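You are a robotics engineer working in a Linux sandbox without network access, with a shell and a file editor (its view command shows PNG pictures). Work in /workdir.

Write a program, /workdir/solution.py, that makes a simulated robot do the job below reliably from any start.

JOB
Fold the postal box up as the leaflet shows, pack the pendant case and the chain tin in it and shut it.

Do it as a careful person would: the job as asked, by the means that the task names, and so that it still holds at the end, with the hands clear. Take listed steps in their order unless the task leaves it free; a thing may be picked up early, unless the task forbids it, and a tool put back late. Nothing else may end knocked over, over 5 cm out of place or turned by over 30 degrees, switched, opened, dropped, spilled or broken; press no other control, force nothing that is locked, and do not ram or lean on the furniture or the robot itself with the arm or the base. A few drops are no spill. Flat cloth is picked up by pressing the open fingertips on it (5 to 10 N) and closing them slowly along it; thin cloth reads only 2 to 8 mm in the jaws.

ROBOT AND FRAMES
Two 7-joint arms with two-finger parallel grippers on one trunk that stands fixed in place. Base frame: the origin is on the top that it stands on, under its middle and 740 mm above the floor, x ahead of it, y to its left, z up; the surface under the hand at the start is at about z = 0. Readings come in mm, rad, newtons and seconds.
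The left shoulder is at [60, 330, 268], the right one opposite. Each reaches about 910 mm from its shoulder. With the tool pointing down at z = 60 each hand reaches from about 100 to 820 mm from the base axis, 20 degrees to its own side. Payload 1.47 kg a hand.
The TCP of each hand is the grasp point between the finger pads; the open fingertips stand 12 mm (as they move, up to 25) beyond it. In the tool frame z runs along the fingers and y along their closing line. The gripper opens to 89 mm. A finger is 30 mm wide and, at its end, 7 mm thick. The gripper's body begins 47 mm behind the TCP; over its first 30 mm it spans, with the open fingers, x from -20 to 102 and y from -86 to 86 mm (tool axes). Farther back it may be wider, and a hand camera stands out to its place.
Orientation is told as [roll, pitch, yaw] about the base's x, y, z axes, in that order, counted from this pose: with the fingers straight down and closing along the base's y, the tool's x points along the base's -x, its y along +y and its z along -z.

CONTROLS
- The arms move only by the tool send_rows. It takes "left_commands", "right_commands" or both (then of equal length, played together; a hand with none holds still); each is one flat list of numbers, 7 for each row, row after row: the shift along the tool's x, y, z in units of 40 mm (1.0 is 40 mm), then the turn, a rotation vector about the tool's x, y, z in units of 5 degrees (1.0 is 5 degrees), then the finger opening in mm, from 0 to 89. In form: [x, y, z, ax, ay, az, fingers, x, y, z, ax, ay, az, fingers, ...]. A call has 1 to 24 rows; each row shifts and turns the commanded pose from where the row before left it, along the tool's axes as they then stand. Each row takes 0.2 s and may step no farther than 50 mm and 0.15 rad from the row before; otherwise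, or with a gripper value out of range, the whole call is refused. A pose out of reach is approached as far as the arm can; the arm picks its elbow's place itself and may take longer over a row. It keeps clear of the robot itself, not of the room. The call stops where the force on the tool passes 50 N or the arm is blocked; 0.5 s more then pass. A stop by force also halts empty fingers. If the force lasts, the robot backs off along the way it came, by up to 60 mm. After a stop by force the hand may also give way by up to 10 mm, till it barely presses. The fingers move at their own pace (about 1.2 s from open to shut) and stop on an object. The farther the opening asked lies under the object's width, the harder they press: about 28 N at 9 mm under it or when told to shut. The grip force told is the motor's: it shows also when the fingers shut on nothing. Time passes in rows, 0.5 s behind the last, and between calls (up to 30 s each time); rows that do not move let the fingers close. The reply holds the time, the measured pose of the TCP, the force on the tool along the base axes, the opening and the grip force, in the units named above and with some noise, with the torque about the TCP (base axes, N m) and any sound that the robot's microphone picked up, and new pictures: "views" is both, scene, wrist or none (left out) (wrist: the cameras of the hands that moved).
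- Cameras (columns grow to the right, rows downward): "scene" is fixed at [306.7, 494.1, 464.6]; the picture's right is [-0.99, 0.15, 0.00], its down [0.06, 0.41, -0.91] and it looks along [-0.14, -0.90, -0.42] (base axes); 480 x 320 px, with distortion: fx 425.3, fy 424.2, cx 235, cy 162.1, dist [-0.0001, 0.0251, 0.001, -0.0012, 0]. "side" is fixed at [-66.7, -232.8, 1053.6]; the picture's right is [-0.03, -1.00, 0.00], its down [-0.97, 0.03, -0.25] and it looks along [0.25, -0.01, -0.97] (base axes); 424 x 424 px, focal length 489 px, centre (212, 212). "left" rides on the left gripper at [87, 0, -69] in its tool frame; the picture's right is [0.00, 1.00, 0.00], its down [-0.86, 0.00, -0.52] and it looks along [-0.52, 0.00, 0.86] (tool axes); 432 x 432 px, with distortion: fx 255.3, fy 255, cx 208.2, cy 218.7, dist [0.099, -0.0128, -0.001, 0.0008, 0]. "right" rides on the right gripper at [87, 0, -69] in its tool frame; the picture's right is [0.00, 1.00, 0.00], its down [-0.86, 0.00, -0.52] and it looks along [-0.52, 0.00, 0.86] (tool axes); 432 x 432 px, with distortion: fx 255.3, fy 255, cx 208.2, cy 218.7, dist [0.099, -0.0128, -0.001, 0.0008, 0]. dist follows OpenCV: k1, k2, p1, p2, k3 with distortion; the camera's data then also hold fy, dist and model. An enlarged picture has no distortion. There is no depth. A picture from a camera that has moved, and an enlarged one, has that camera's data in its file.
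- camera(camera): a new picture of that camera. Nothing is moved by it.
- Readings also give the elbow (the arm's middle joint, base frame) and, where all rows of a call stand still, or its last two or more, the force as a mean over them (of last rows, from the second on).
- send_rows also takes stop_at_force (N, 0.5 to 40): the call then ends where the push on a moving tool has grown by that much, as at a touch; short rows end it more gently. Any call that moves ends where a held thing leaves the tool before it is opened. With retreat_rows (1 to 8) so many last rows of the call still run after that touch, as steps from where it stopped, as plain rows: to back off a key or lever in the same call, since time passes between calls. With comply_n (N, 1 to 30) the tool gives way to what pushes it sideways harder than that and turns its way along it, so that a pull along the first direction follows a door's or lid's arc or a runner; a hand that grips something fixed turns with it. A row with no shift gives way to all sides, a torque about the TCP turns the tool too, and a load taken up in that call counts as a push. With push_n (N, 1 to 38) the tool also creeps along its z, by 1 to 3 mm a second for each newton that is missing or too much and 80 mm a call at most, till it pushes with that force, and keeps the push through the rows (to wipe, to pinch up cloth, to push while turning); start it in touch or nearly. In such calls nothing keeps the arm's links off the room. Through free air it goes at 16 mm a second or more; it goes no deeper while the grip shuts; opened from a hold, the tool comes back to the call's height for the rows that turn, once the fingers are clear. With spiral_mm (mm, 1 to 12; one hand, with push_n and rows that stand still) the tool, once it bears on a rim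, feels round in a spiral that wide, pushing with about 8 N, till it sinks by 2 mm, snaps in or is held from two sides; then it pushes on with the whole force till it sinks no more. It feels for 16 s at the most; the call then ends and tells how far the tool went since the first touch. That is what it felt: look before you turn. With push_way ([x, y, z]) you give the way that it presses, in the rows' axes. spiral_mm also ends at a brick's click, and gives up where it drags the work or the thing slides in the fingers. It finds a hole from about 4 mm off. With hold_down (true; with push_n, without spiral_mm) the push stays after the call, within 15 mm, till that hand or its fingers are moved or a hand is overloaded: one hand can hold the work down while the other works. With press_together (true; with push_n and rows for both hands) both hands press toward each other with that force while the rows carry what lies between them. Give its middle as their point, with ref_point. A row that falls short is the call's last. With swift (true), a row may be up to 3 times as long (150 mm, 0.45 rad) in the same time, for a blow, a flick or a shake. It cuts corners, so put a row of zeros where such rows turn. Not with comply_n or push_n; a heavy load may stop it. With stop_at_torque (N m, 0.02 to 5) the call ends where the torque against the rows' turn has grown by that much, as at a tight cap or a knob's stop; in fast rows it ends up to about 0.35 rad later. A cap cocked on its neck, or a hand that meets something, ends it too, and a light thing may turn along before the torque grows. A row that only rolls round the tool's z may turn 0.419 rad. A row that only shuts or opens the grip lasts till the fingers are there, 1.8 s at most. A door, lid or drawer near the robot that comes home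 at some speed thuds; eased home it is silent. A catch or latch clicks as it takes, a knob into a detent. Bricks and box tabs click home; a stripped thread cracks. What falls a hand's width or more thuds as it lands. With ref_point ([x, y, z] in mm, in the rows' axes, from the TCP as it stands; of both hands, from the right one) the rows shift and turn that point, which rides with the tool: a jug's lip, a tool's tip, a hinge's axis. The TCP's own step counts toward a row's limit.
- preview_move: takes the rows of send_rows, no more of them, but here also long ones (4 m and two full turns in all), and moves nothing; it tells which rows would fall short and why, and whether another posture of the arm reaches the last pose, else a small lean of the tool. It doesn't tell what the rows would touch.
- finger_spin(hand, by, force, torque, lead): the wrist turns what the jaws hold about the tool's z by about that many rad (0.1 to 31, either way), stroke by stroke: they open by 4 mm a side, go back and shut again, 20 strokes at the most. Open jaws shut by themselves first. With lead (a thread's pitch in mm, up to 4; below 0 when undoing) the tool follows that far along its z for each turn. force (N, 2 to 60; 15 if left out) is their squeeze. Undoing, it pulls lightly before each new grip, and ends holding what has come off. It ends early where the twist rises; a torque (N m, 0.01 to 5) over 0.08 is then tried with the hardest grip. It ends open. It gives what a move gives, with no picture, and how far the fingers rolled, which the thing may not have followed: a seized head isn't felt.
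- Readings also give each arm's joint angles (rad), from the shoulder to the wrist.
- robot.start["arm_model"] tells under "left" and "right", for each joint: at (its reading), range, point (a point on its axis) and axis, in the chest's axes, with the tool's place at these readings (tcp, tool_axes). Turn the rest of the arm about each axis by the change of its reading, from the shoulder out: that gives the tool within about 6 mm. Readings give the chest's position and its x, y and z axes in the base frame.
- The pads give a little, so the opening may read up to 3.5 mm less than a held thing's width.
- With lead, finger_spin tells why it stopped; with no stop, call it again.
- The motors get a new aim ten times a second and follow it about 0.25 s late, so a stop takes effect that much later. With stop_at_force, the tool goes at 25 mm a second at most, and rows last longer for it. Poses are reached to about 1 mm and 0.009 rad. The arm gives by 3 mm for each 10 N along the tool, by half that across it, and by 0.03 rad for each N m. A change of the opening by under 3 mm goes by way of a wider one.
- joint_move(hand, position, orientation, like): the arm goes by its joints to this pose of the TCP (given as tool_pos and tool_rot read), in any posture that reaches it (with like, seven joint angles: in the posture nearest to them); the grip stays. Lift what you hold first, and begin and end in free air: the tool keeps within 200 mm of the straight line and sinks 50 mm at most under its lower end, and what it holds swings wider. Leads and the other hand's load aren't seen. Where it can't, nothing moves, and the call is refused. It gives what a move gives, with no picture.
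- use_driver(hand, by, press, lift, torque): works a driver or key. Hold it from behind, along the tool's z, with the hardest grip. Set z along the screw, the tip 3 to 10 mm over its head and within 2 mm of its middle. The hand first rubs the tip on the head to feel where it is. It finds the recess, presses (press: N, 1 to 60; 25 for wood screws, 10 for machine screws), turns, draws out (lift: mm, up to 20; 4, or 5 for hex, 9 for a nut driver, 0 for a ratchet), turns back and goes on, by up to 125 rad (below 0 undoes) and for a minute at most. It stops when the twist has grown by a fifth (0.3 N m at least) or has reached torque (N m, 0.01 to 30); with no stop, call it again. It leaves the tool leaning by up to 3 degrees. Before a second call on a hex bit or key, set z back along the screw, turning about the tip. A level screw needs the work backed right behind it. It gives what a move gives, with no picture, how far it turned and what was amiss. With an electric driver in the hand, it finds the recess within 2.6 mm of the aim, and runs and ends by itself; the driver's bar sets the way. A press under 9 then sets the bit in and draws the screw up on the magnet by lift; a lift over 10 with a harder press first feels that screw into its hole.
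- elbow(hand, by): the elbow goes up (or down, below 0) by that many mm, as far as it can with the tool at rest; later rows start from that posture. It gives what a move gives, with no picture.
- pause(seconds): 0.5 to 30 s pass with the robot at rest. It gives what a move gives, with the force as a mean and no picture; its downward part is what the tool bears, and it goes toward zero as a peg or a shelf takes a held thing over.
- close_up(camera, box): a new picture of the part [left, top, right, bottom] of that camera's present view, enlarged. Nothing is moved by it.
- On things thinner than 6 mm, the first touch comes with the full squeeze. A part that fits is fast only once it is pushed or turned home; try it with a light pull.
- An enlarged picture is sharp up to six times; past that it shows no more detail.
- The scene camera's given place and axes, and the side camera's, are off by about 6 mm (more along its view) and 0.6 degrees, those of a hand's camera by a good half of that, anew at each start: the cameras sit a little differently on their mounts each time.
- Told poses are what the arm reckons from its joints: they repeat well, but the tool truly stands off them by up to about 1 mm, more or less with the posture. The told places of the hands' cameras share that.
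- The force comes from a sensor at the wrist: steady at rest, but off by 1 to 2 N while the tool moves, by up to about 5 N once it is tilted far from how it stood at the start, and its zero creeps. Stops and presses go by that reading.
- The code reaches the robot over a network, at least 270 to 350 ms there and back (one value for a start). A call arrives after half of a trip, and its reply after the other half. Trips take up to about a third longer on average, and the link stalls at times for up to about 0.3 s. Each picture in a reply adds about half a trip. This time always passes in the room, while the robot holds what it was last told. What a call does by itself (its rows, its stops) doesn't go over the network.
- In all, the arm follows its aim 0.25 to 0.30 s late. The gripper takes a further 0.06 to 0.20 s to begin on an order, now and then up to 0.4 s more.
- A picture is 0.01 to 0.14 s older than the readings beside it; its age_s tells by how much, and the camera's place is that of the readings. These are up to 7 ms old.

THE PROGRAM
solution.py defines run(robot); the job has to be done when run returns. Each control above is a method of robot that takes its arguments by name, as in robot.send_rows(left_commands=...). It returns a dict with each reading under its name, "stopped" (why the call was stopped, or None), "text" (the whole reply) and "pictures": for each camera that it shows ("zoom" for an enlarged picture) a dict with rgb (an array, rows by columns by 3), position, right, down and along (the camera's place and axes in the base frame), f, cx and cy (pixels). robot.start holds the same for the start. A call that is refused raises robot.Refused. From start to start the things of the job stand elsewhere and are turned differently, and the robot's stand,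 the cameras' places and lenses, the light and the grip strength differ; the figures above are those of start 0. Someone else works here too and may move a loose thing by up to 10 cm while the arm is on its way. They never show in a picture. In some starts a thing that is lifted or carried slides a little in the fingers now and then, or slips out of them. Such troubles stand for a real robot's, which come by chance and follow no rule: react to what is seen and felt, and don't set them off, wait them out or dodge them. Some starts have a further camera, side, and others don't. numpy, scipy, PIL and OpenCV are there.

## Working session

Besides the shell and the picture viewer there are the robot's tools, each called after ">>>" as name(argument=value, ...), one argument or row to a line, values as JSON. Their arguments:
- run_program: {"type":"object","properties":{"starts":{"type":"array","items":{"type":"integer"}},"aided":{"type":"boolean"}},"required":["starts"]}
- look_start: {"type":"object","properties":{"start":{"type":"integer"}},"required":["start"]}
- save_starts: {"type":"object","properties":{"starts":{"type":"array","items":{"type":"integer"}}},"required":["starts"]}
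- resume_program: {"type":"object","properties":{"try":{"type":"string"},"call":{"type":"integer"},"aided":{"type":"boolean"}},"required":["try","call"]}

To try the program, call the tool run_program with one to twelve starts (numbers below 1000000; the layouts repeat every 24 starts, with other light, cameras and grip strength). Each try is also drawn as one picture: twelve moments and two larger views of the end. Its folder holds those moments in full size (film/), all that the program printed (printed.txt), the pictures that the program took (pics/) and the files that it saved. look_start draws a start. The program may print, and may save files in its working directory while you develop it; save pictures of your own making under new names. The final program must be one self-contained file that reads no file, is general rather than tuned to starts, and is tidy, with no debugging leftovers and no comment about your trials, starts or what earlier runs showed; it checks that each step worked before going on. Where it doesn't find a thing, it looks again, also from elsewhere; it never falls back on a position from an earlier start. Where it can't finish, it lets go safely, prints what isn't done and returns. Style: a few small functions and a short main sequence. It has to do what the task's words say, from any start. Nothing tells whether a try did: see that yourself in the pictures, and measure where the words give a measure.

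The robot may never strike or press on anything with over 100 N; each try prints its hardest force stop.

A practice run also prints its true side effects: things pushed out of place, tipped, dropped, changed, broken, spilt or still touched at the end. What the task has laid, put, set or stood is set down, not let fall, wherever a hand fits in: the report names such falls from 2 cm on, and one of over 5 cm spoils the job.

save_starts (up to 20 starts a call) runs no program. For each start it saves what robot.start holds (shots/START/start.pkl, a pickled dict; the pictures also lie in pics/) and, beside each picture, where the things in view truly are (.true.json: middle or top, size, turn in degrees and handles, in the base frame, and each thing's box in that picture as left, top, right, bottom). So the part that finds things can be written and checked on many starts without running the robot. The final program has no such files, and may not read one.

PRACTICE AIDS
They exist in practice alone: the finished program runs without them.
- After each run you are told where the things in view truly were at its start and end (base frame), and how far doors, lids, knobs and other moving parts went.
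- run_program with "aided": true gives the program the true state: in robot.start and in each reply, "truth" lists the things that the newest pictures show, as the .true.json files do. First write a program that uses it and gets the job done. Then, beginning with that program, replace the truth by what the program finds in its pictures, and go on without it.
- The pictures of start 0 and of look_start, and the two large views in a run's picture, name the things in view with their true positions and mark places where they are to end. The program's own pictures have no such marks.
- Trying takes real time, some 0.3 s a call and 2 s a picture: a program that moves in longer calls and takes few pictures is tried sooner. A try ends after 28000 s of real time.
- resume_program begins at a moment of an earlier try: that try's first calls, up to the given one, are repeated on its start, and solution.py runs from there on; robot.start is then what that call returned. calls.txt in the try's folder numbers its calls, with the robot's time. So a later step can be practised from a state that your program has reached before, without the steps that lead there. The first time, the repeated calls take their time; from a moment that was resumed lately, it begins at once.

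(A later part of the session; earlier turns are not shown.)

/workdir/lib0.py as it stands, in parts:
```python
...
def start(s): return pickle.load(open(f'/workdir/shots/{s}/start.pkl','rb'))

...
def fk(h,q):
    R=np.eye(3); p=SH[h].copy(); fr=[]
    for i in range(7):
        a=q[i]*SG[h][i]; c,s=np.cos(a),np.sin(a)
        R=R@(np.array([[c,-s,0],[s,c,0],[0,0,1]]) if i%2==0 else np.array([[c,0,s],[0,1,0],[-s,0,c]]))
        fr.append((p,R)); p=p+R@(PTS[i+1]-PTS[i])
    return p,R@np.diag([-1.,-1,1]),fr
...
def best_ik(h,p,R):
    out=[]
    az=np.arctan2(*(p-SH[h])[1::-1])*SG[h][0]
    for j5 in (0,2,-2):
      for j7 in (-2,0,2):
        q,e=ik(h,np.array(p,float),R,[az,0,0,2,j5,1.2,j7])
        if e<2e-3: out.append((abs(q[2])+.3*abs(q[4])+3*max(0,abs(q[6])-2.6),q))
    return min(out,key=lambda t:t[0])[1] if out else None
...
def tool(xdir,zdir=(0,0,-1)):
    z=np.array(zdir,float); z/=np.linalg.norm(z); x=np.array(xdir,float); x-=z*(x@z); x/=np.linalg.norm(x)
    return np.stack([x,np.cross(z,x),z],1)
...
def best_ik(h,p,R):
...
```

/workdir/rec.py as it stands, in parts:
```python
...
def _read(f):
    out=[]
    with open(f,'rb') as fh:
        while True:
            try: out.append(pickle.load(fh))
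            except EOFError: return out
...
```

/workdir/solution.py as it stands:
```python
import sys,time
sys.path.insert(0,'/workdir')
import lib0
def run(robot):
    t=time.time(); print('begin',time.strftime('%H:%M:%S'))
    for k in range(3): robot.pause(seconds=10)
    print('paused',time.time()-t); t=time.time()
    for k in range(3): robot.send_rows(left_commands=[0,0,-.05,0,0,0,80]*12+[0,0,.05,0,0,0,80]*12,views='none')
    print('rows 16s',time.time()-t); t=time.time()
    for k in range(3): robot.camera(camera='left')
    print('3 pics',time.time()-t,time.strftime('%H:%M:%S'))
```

>>> run_program(
  starts=[1,3,4,5],
  aided=true,
)

```text
start 1: the program ran to its end; ended at 51 s after 9 calls; force stops 0; side effects: none; picture: runs/032_start1/film.png
truly, at the start (base frame, mm): postal box middle [145.0, 158.0, 2.0], turned -79.0 degrees; pendant case middle [245.0, -72.0, 19.0], turned -101.0 degrees; postal box inside top [147.0, 159.0, 3.0], turned -79.0 degrees; chain tin middle [153.0, -55.0, 18.0], turned -101.0 degrees; postal box leaflet middle [581.0, 172.0, 133.0], turned -93.0 degrees; postal box right lid wing middle [353.0, 96.0, 2.0], turned to 0.0 degrees (shut 90.0, open 0.0); postal box lid flap middle [417.0, 211.0, 2.0], turned to 0.0 degrees (shut 90.0, open 0.0); postal box left lid wing middle [315.0, 294.0, 2.0], turned to 0.0 degrees (shut 90.0, open 0.0); postal box lid middle [331.0, 194.0, 2.0], turned to 0.0 degrees (shut 90.0, open 0.0); postal box right back ear middle [261.0, 67.0, 2.0], turned to 0.0 degrees (shut 90.0, open 0.0); postal box left back ear middle [219.0, 287.0, 2.0], turned to 0.0 degrees (shut 90.0, open 0.0); postal box back wall middle [241.0, 177.0, 2.0], turned to -0.0 degrees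 (shut 90.0, open 0.0); order board middle [199.0, -64.0, 5.0], turned -101.0 degrees
truly, at the end (base frame, mm): postal box middle [145.0, 158.0, 2.0], turned -79.0 degrees; pendant case middle [245.0, -72.0, 19.0], turned -101.0 degrees; postal box inside top [147.0, 159.0, 3.0], turned -79.0 degrees; chain tin middle [153.0, -55.0, 18.0], turned -101.0 degrees; postal box leaflet middle [581.0, 172.0, 133.0], turned -93.0 degrees; postal box right lid wing middle [353.0, 96.0, 2.0], turned to 0.0 degrees (shut 90.0, open 0.0); postal box lid flap middle [417.0, 211.0, 2.0], turned to 0.0 degrees (shut 90.0, open 0.0); postal box left lid wing middle [315.0, 294.0, 2.0], turned to 0.0 degrees (shut 90.0, open 0.0); postal box lid middle [331.0, 194.0, 2.0], turned to 0.0 degrees (shut 90.0, open 0.0); postal box right back ear middle [261.0, 67.0, 2.0], turned to 0.0 degrees (shut 90.0, open 0.0); postal box left back ear middle [219.0, 287.0, 2.0], turned to 0.0 degrees (shut 90.0, open 0.0); postal box back wall middle [241.0, 177.0, 2.0], turned to -0.0 degrees (shut 90.0, open 0.0); order board middle [199.0, -64.0, 5.0], turned -101.0 degrees
truly, parts that move: postal box right lid wing turns from 90 (shut) to 0 (open) degrees: 0 at the start, 0 to 0 on the way, 0 at the end; postal box lid flap turns from 90 (shut) to 0 (open) degrees: 0 at the start, 0 to 0 on the way, 0 at the end; postal box left lid wing turns from 90 (shut) to 0 (open) degrees: 0 at the start, 0 to 0 on the way, 0 at the end; postal box lid turns from 90 (shut) to 0 (open) degrees: 0 at the start, 0 to 0 on the way, 0 at the end; postal box right back ear turns from 90 (shut) to 0 (open) degrees: 0 at the start, 0 to 0 on the way, 0 at the end; postal box left back ear turns from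 90 (shut) to 0 (open) degrees: 0 at the start, 0 to 0 on the way, 0 at the end; postal box back wall turns from 90 (shut) to 0 (open) degrees: -0 at the start, -0 to -0 on the way, -0 at the end
begin 00:46:46
paused 21.973315238952637
rows 16s 15.016674518585205
3 pics 3.741511344909668 00:47:27

start 3: the program ran to its end; ended at 51 s after 9 calls; force stops 0; side effects: none; picture: runs/032_start3/film.png
truly, at the start (base frame, mm): postal box middle [176.0, 117.0, 2.0], turned -77.0 degrees; pendant case middle [174.0, -179.0, 19.0], turned 121.0 degrees; postal box inside top [178.0, 117.0, 3.0], turned -77.0 degrees; chain tin middle [255.0, -130.0, 18.0], turned 121.0 degrees; postal box leaflet middle [573.0, 54.0, 133.0], turned -94.0 degrees; postal box lid flap middle [446.0, 178.0, 2.0], turned to 0.0 degrees (shut 90.0, open 0.0); postal box lid middle [361.0, 158.0, 2.0], turned to 0.0 degrees (shut 90.0, open 0.0); postal box left lid wing middle [342.0, 258.0, 2.0], turned to 0.0 degrees (shut 90.0, open 0.0); postal box right lid wing middle [386.0, 60.0, 2.0], turned to 0.0 degrees (shut 90.0, open 0.0); postal box back wall middle [271.0, 138.0, 2.0], turned to -0.0 degrees (shut 90.0, open 0.0); order board middle [215.0, -154.0, 5.0], turned 121.0 degrees; postal box left back ear middle [246.0, 247.0, 2.0], turned to 0.0 degrees (shut 90.0, open 0.0); postal box right back ear middle [295.0, 29.0, 2.0], turned to 0.0 degrees (shut 90.0, open 0.0); postal box right side middle [201.0, 8.0, 2.0], turned to -0.0 degrees (shut 90.0, open 0.0); postal box left side middle [151.0, 226.0, 2.0], turned to -0.0 degrees (shut 90.0, open 0.0); postal box right front ear middle [105.0, -14.0, 2.0], turned to -0.0 degrees (shut 90.0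, open 0.0)
truly, at the end (base frame, mm): postal box middle [176.0, 117.0, 2.0], turned -77.0 degrees; pendant case middle [174.0, -179.0, 19.0], turned 121.0 degrees; postal box inside top [178.0, 117.0, 3.0], turned -77.0 degrees; chain tin middle [255.0, -130.0, 18.0], turned 121.0 degrees; postal box leaflet middle [573.0, 54.0, 133.0], turned -94.0 degrees; postal box lid flap middle [446.0, 178.0, 2.0], turned to 0.0 degrees (shut 90.0, open 0.0); postal box lid middle [361.0, 158.0, 2.0], turned to 0.0 degrees (shut 90.0, open 0.0); postal box left lid wing middle [342.0, 258.0, 2.0], turned to 0.0 degrees (shut 90.0, open 0.0); postal box right lid wing middle [386.0, 60.0, 2.0], turned to 0.0 degrees (shut 90.0, open 0.0); postal box back wall middle [271.0, 138.0, 2.0], turned to -0.0 degrees (shut 90.0, open 0.0); order board middle [215.0, -154.0, 5.0], turned 121.0 degrees; postal box left back ear middle [246.0, 247.0, 2.0], turned to 0.0 degrees (shut 90.0, open 0.0); postal box right back ear middle [295.0, 29.0, 2.0], turned to 0.0 degrees (shut 90.0, open 0.0); postal box right side middle [201.0, 8.0, 2.0], turned to -0.0 degrees (shut 90.0, open 0.0); postal box left side middle [151.0, 226.0, 2.0], turned to -0.0 degrees (shut 90.0, open 0.0); postal box right front ear middle [105.0, -14.0, 2.0], turned to -0.0 degrees (shut 90.0, open 0.0)
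truly, parts that move: postal box lid flap turns from 90 (shut) to 0 (open) degrees: 0 at the start, 0 to 0 on the way, 0 at the end; postal box lid turns from 90 (shut) to 0 (open) degrees: 0 at the start, 0 to 0 on the way, 0 at the end; postal box left lid wing turns from 90 (shut) to 0 (open) degrees: 0 at the start, 0 to 0 on the way, 0 at the end; postal box right lid wing turns from 90 (shut) to 0 (open) degrees: 0 at the start, 0 to 0 on the way, 0 at the end; postal box back wall turns from 90 (shut) to 0 (open) degrees: -0 at the start, -0 to -0 on the way, -0 at the end; postal box left back ear turns from 90 (shut) to 0 (open) degrees: 0 at the start, 0 to 0 on the way, 0 at the end; postal box right back ear turns from 90 (shut) to 0 (open) degrees: 0 at the start, 0 to 0 on the way, 0 at the end; postal box right side turns from 90 (shut) to 0 (open) degrees: -0 at the start, -0 to -0 on the way, -0 at the end
begin 00:46:46
paused 22.730549335479736
rows 16s 14.257387161254883
3 pics 3.440809488296509 00:47:26

start 4: the program ran to its end; ended at 51 s after 9 calls; force stops 0; side effects: none; picture: runs/032_start4/film.png
truly, at the start (base frame, mm): postal box middle [172.0, 146.0, 2.0], turned -87.0 degrees; pendant case middle [214.0, -80.0, 19.0], turned 68.0 degrees; postal box inside top [174.0, 146.0, 3.0], turned -87.0 degrees; chain tin middle [301.0, -115.0, 18.0], turned 68.0 degrees; postal box leaflet middle [595.0, 167.0, 133.0], turned -90.0 degrees; postal box right lid wing middle [369.0, 55.0, 2.0], turned to 0.0 degrees (shut 90.0, open 0.0); postal box left lid wing middle [359.0, 257.0, 2.0], turned to 0.0 degrees (shut 90.0, open 0.0); postal box lid middle [361.0, 156.0, 2.0], turned to 0.0 degrees (shut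 90.0, open 0.0); postal box lid flap middle [448.0, 161.0, 2.0], turned to 0.0 degrees (shut 90.0, open 0.0); postal box left back ear middle [263.0, 263.0, 2.0], turned to 0.0 degrees (shut 90.0, open 0.0); postal box back wall middle [269.0, 151.0, 2.0], turned to -0.0 degrees (shut 90.0, open 0.0); order board middle [258.0, -97.0, 5.0], turned 68.0 degrees; postal box right back ear middle [274.0, 40.0, 2.0], turned to 0.0 degrees (shut 90.0, open 0.0); postal box left side middle [166.0, 258.0, 2.0], turned to -0.0 degrees (shut 90.0, open 0.0); postal box right side middle [178.0, 34.0, 2.0], turned to -0.0 degrees (shut 90.0, open 0.0); postal box left front ear middle [69.0, 253.0, 2.0], turned to -0.0 degrees (shut 90.0, open 0.0)
truly, at the end (base frame, mm): postal box middle [172.0, 146.0, 2.0], turned -87.0 degrees; pendant case middle [214.0, -80.0, 19.0], turned 68.0 degrees; postal box inside top [174.0, 146.0, 3.0], turned -87.0 degrees; chain tin middle [301.0, -115.0, 18.0], turned 68.0 degrees; postal box leaflet middle [595.0, 167.0, 133.0], turned -90.0 degrees; postal box right lid wing middle [369.0, 55.0, 2.0], turned to 0.0 degrees (shut 90.0, open 0.0); postal box left lid wing middle [359.0, 257.0, 2.0], turned to 0.0 degrees (shut 90.0, open 0.0); postal box lid middle [361.0, 156.0, 2.0], turned to 0.0 degrees (shut 90.0, open 0.0); postal box lid flap middle [448.0, 161.0, 2.0], turned to 0.0 degrees (shut 90.0, open 0.0); postal box left back ear middle [263.0, 263.0, 2.0], turned to 0.0 degrees (shut 90.0, open 0.0); postal box back wall middle [269.0, 151.0, 2.0], turned to -0.0 degrees (shut 90.0, open 0.0); order board middle [258.0, -97.0, 5.0], turned 68.0 degrees; postal box right back ear middle [274.0, 40.0, 2.0], turned to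 0.0 degrees (shut 90.0, open 0.0); postal box left side middle [166.0, 258.0, 2.0], turned to -0.0 degrees (shut 90.0, open 0.0); postal box right side middle [178.0, 34.0, 2.0], turned to -0.0 degrees (shut 90.0, open 0.0); postal box left front ear middle [69.0, 253.0, 2.0], turned to -0.0 degrees (shut 90.0, open 0.0)
truly, parts that move: postal box right lid wing turns from 90 (shut) to 0 (open) degrees: 0 at the start, 0 to 0 on the way, 0 at the end; postal box left lid wing turns from 90 (shut) to 0 (open) degrees: 0 at the start, 0 to 0 on the way, 0 at the end; postal box lid turns from 90 (shut) to 0 (open) degrees: 0 at the start, 0 to 0 on the way, 0 at the end; postal box lid flap turns from 90 (shut) to 0 (open) degrees: 0 at the start, 0 to 0 on the way, 0 at the end; postal box left back ear turns from 90 (shut) to 0 (open) degrees: 0 at the start, 0 to 0 on the way, 0 at the end; postal box back wall turns from 90 (shut) to 0 (open) degrees: -0 at the start, -0 to -0 on the way, -0 at the end; postal box right back ear turns from 90 (shut) to 0 (open) degrees: 0 at the start, 0 to 0 on the way, 0 at the end; postal box left side turns from 90 (shut) to 0 (open) degrees: -0 at the start, -0 to -0 on the way, -0 at the end
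begin 00:46:46
paused 21.951108932495117
rows 16s 15.020231008529663
3 pics 3.233942985534668 00:47:27

start 5: the program ran to its end; ended at 50 s after 9 calls; force stops 0; side effects: none; picture: runs/032_start5/film.png
truly, at the start (base frame, mm): postal box middle [176.0, 151.0, 2.0], turned -62.0 degrees; pendant case middle [227.0, -252.0, 19.0], turned 158.0 degrees; postal box inside top [178.0, 152.0, 3.0], turned -62.0 degrees; chain tin middle [262.0, -164.0, 18.0], turned 158.0 degrees; postal box leaflet middle [570.0, 59.0, 133.0], turned -89.0 degrees; order board middle [245.0, -208.0, 5.0], turned 158.0 degrees; postal box right lid wing middle [394.0, 153.0, 2.0], turned to 0.0 degrees (shut 90.0, open 0.0); postal box right back ear middle [315.0, 98.0, 2.0], turned to 0.0 degrees (shut 90.0, open 0.0); postal box lid middle [343.0, 241.0, 2.0], turned to 0.0 degrees (shut 90.0, open 0.0); postal box back wall middle [262.0, 197.0, 2.0], turned to -0.0 degrees (shut 90.0, open 0.0); postal box lid flap middle [420.0, 283.0, 2.0], turned to 0.0 degrees (shut 90.0, open 0.0); postal box right side middle [229.0, 52.0, 2.0], turned to -0.0 degrees (shut 90.0, open 0.0); postal box left lid wing middle [297.0, 332.0, 2.0], turned to 0.0 degrees (shut 90.0, open 0.0); postal box left back ear middle [208.0, 296.0, 2.0], turned to 0.0 degrees (shut 90.0, open 0.0); postal box right front ear middle [144.0, 6.0, 2.0], turned to -0.0 degrees (shut 90.0, open 0.0); postal box left side middle [123.0, 250.0, 2.0], turned to -0.0 degrees (shut 90.0, open 0.0)
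truly, at the end (base frame, mm): postal box middle [176.0, 151.0, 2.0], turned -62.0 degrees; pendant case middle [227.0, -252.0, 19.0], turned 158.0 degrees; postal box inside top [178.0, 152.0, 3.0], turned -62.0 degrees; chain tin middle [262.0, -164.0, 18.0], turned 158.0 degrees; postal box leaflet middle [570.0, 59.0, 133.0], turned -89.0 degrees; order board middle [245.0, -208.0, 5.0], turned 158.0 degrees; postal box right lid wing middle [394.0, 153.0, 2.0], turned to 0.0 degrees (shut 90.0, open 0.0); postal box right back ear middle [315.0, 98.0, 2.0], turned to 0.0 degrees (shut 90.0, open 0.0); postal box lid middle [343.0, 241.0, 2.0], turned to 0.0 degrees (shut 90.0, open 0.0); postal box back wall middle [262.0, 197.0, 2.0], turned to -0.0 degrees (shut 90.0, open 0.0); postal box lid flap middle [420.0, 283.0, 2.0], turned to 0.0 degrees (shut 90.0, open 0.0); postal box right side middle [229.0, 52.0, 2.0], turned to -0.0 degrees (shut 90.0, open 0.0); postal box left lid wing middle [297.0, 332.0, 2.0], turned to 0.0 degrees (shut 90.0, open 0.0); postal box left back ear middle [208.0, 296.0, 2.0], turned to 0.0 degrees (shut 90.0, open 0.0); postal box right front ear middle [144.0, 6.0, 2.0], turned to -0.0 degrees (shut 90.0, open 0.0); postal box left side middle [123.0, 250.0, 2.0], turned to -0.0 degrees (shut 90.0, open 0.0)
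truly, parts that move: postal box right lid wing turns from 90 (shut) to 0 (open) degrees: 0 at the start, 0 to 0 on the way, 0 at the end; postal box right back ear turns from 90 (shut) to 0 (open) degrees: 0 at the start, 0 to 0 on the way, 0 at the end; postal box lid turns from 90 (shut) to 0 (open) degrees: 0 at the start, 0 to 0 on the way, 0 at the end; postal box back wall turns from 90 (shut) to 0 (open) degrees: -0 at the start, -0 to -0 on the way, -0 at the end; postal box lid flap turns from 90 (shut) to 0 (open) degrees: 0 at the start, 0 to 0 on the way, 0 at the end; postal box right side turns from 90 (shut) to 0 (open) degrees: -0 at the start, -0 to -0 on the way, -0 at the end; postal box left lid wing turns from 90 (shut) to 0 (open) degrees: 0 at the start, 0 to 0 on the way, 0 at the end; postal box left back ear turns from 90 (shut) to 0 (open) degrees: 0 at the start, 0 to 0 on the way, 0 at the end
begin 00:46:45
paused 22.18302822113037
rows 16s 14.893634557723999
3 pics 3.827471971511841 00:47:26
```

```bash
cd /workdir
cat sph.py; cat carve2.py | head -20; python - <<'E'
import sys; sys.path.insert(0,'/workdir')
from lib0 import *
from rec import _read
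import glob
for s in (0,5,13,19):
    st=start(s); print(s,st['chest position'],st['chest axes'],[ (h,np.round(fk(h,st[h+'_joint angles'])[0]-st[h+'_tool_pos'],1).tolist(),st['arm_model'][h]['point'][0]) for h in('left','right')])
for r in (150,170,190,215,240,280,700,760):
    q=best_ik('right',np.array([60+r,-330,25.]),tool([1,0,0])); print(r,None if q is None else q.round(2).tolist())
# how far J3 drifts, how long joint moves take
o=_read(glob.glob('runs/031*/rec.pkl')[0]); q3=[];pq={};t=0
for n,k,r in o:
    if 'left_joint angles' in r:
        if n=='joint_move':
            h=k['hand']; print('jm',round(r['t']-t,1),np.abs(np.array(r[h+'_joint angles'])-pq[h]).max().round(2),np.abs(np.array(r[h+'_joint angles'])-k['like']).max().round(2),end=' | ') if len(q3)>200 else 0
        for h in('left','right'): pq[h]=np.array(r[h+'_joint angles']); q3.append(pq[h][2])
    t=r.get('t',t)
print(np.percentile(np.abs(q3),[50,90,99,100]).round(2).tolist())
E
```

```text
import numpy as np
# link, x,y,z, r  (right-arm zero posture, relative to the link's joint point)
BALLS=np.array([
 (0,0,0,-230,52),(0,0,0,-160,52),(0,0,0,-90,54),(0,0,25,-25,58),(0,0,65,0,52),
 (1,0,-40,0,52),(1,0,-70,30,48),(1,0,-45,90,48),(1,0,0,140,50),
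 (2,0,0,-90,50),(2,30,-25,-35,50),(2,52,-50,0,48),(2,52,0,0,46),
 (3,0,45,0,46),(3,-40,55,50,44),(3,-72,25,105,44),(3,-77,0,160,42),
 (4,0,0,-130,42),(4,0,25,-70,38),(4,0,50,-10,42),
 (5,0,0,0,44),(5,-40,-10,0,46),(5,-76,0,0,42),(5,-76,0,50,42)],float)
from tools import *; from lib0 import *; from sph import BALLS
res=pickle.load(open('carve.pkl','rb')); S=1.1
W=Image.new('RGB',(1680,760)); 
for L,(V,r) in res.items():
  if L==6: continue
  for k,ax in enumerate((0,1)):
    m=V.min(ax); o=1-ax
    im=Image.fromarray((255*np.clip(1-m.T[::-1]/.15,0,1)).astype(np.uint8)).resize((int(m.shape[0]*6*S*.85),int(m.shape[1]*6*S*.85)),0).convert('RGB'); d=ImageDraw.Draw(im); s=S*.85
    f=lambda a,z:((a-r[o][0]+3)*s,im.height-(z-r[2][0]+3)*s)
    for t in range(-200,250,50):
        d.line([f(t,-300),f(t,300)],fill=(0,120,255) if t else (255,0,0)); d.line([f(-300,t),f(300,t)],fill=(0,120,255) if t else (255,0,0))
    for b in BALLS[BALLS[:,0]==L]:
        x,y=f(b[1+o],b[3]); d.ellipse([x-b[4]*s,y-b[4]*s,x+b[4]*s,y+b[4]*s],outline=(0,255,0))
    d.text((2,2),f'L{L} '+'yx'[k],fill=(255,255,0)); W.paste(im,(L*280,k*300))
W.crop((0,0,1680,600)).save('v/s.png')
0 [0.1, -0.1, 268.1] [[1.0, 0.0004, 0.0], [-0.0004, 1.0, 0.0], [0.0, 0.0, 1.0]] [('left', [0.3, -0.1, -0.2], [60.0, 330.0, 0.0]), ('right', [0.1, 0.2, -0.4], [60.0, -330.0, 0.0])]
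5 [-0.0, 0.1, 268.0] [[1.0, 0.0004, 0.0], [-0.0004, 1.0, 0.0], [0.0, 0.0, 1.0]] [('left', [0.1, -0.2, -0.2], [60.0, 330.0, 0.0]), ('right', [-0.5, -0.2, -0.3], [60.0, -330.0, 0.0])]
13 [-0.0, 0.0, 267.9] [[1.0, -0.0002, 0.0], [0.0002, 1.0, 0.0], [0.0, 0.0, 1.0]] [('left', [-0.2, -0.1, -0.4], [60.0, 330.0, 0.0]), ('right', [0.5, 0.1, -0.1], [60.0, -330.0, 0.0])]
19 [0.2, -0.0, 267.8] [[1.0, 0.0, 0.0], [0.0, 1.0, 0.0], [0.0, 0.0, 1.0]] [('left', [0.0, -0.2, -0.2], [60.0, 330.0, 0.0]), ('right', [-0.3, -0.3, 0.3], [60.0, -330.0, 0.0])]
150 None
170 None
190 None
215 None
240 [-0.0, -0.28, 0.0, 3.06, 0.0, 0.37, -0.0]
280 [-0.0, -0.14, 0.0, 2.92, 0.0, 0.36, -0.0]
700 [0.0, 1.09, -0.0, 0.96, 0.0, 1.1, -0.0]
760 None
jm 1.3 0.18 0.06 | jm 1.5 0.37 0.01 | jm 3.8 2.43 0.01 | jm 1.9 0.69 0.01 | jm 3.3 2.05 0.03 | jm 3.5 2.25 0.01 | jm 3.8 2.45 0.02 | jm 2.0 0.77 0.01 | jm 2.3 0.96 0.03 | jm 1.8 0.0 0.01 | jm 3.5 2.24 0.07 | jm 3.2 0.97 0.01 | jm 2.0 0.87 0.01 | jm 3.9 2.42 0.0 | jm 3.2 1.71 0.01 | jm 3.0 1.76 0.01 | jm 2.8 1.51 0.0 | jm 3.9 2.34 0.02 | jm 3.7 2.37 0.01 | jm 3.9 2.5 0.07 | jm 3.8 2.05 0.02 | jm 3.6 2.24 0.01 | jm 4.0 2.38 0.03 | jm 2.2 0.99 0.01 | jm 2.6 1.39 0.0 | jm 2.8 1.57 0.02 | jm 4.2 2.58 0.0 | jm 2.6 1.35 0.01 | jm 3.0 1.71 0.01 | [0.04, 0.18, 1.3, 1.46]
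```

```bash
cd /workdir; ls
```

```text
__pycache__
carve.pkl
carve.py
carve2.py
comp.py
dry.py
g.py
geo.py
lay.py
lib0.py
ortho.py
ov.py
pics
pl.py
proto19.py
rec.py
resume.txt
runs
shots
solution.py
sph.py
start0
tools.py
v
```

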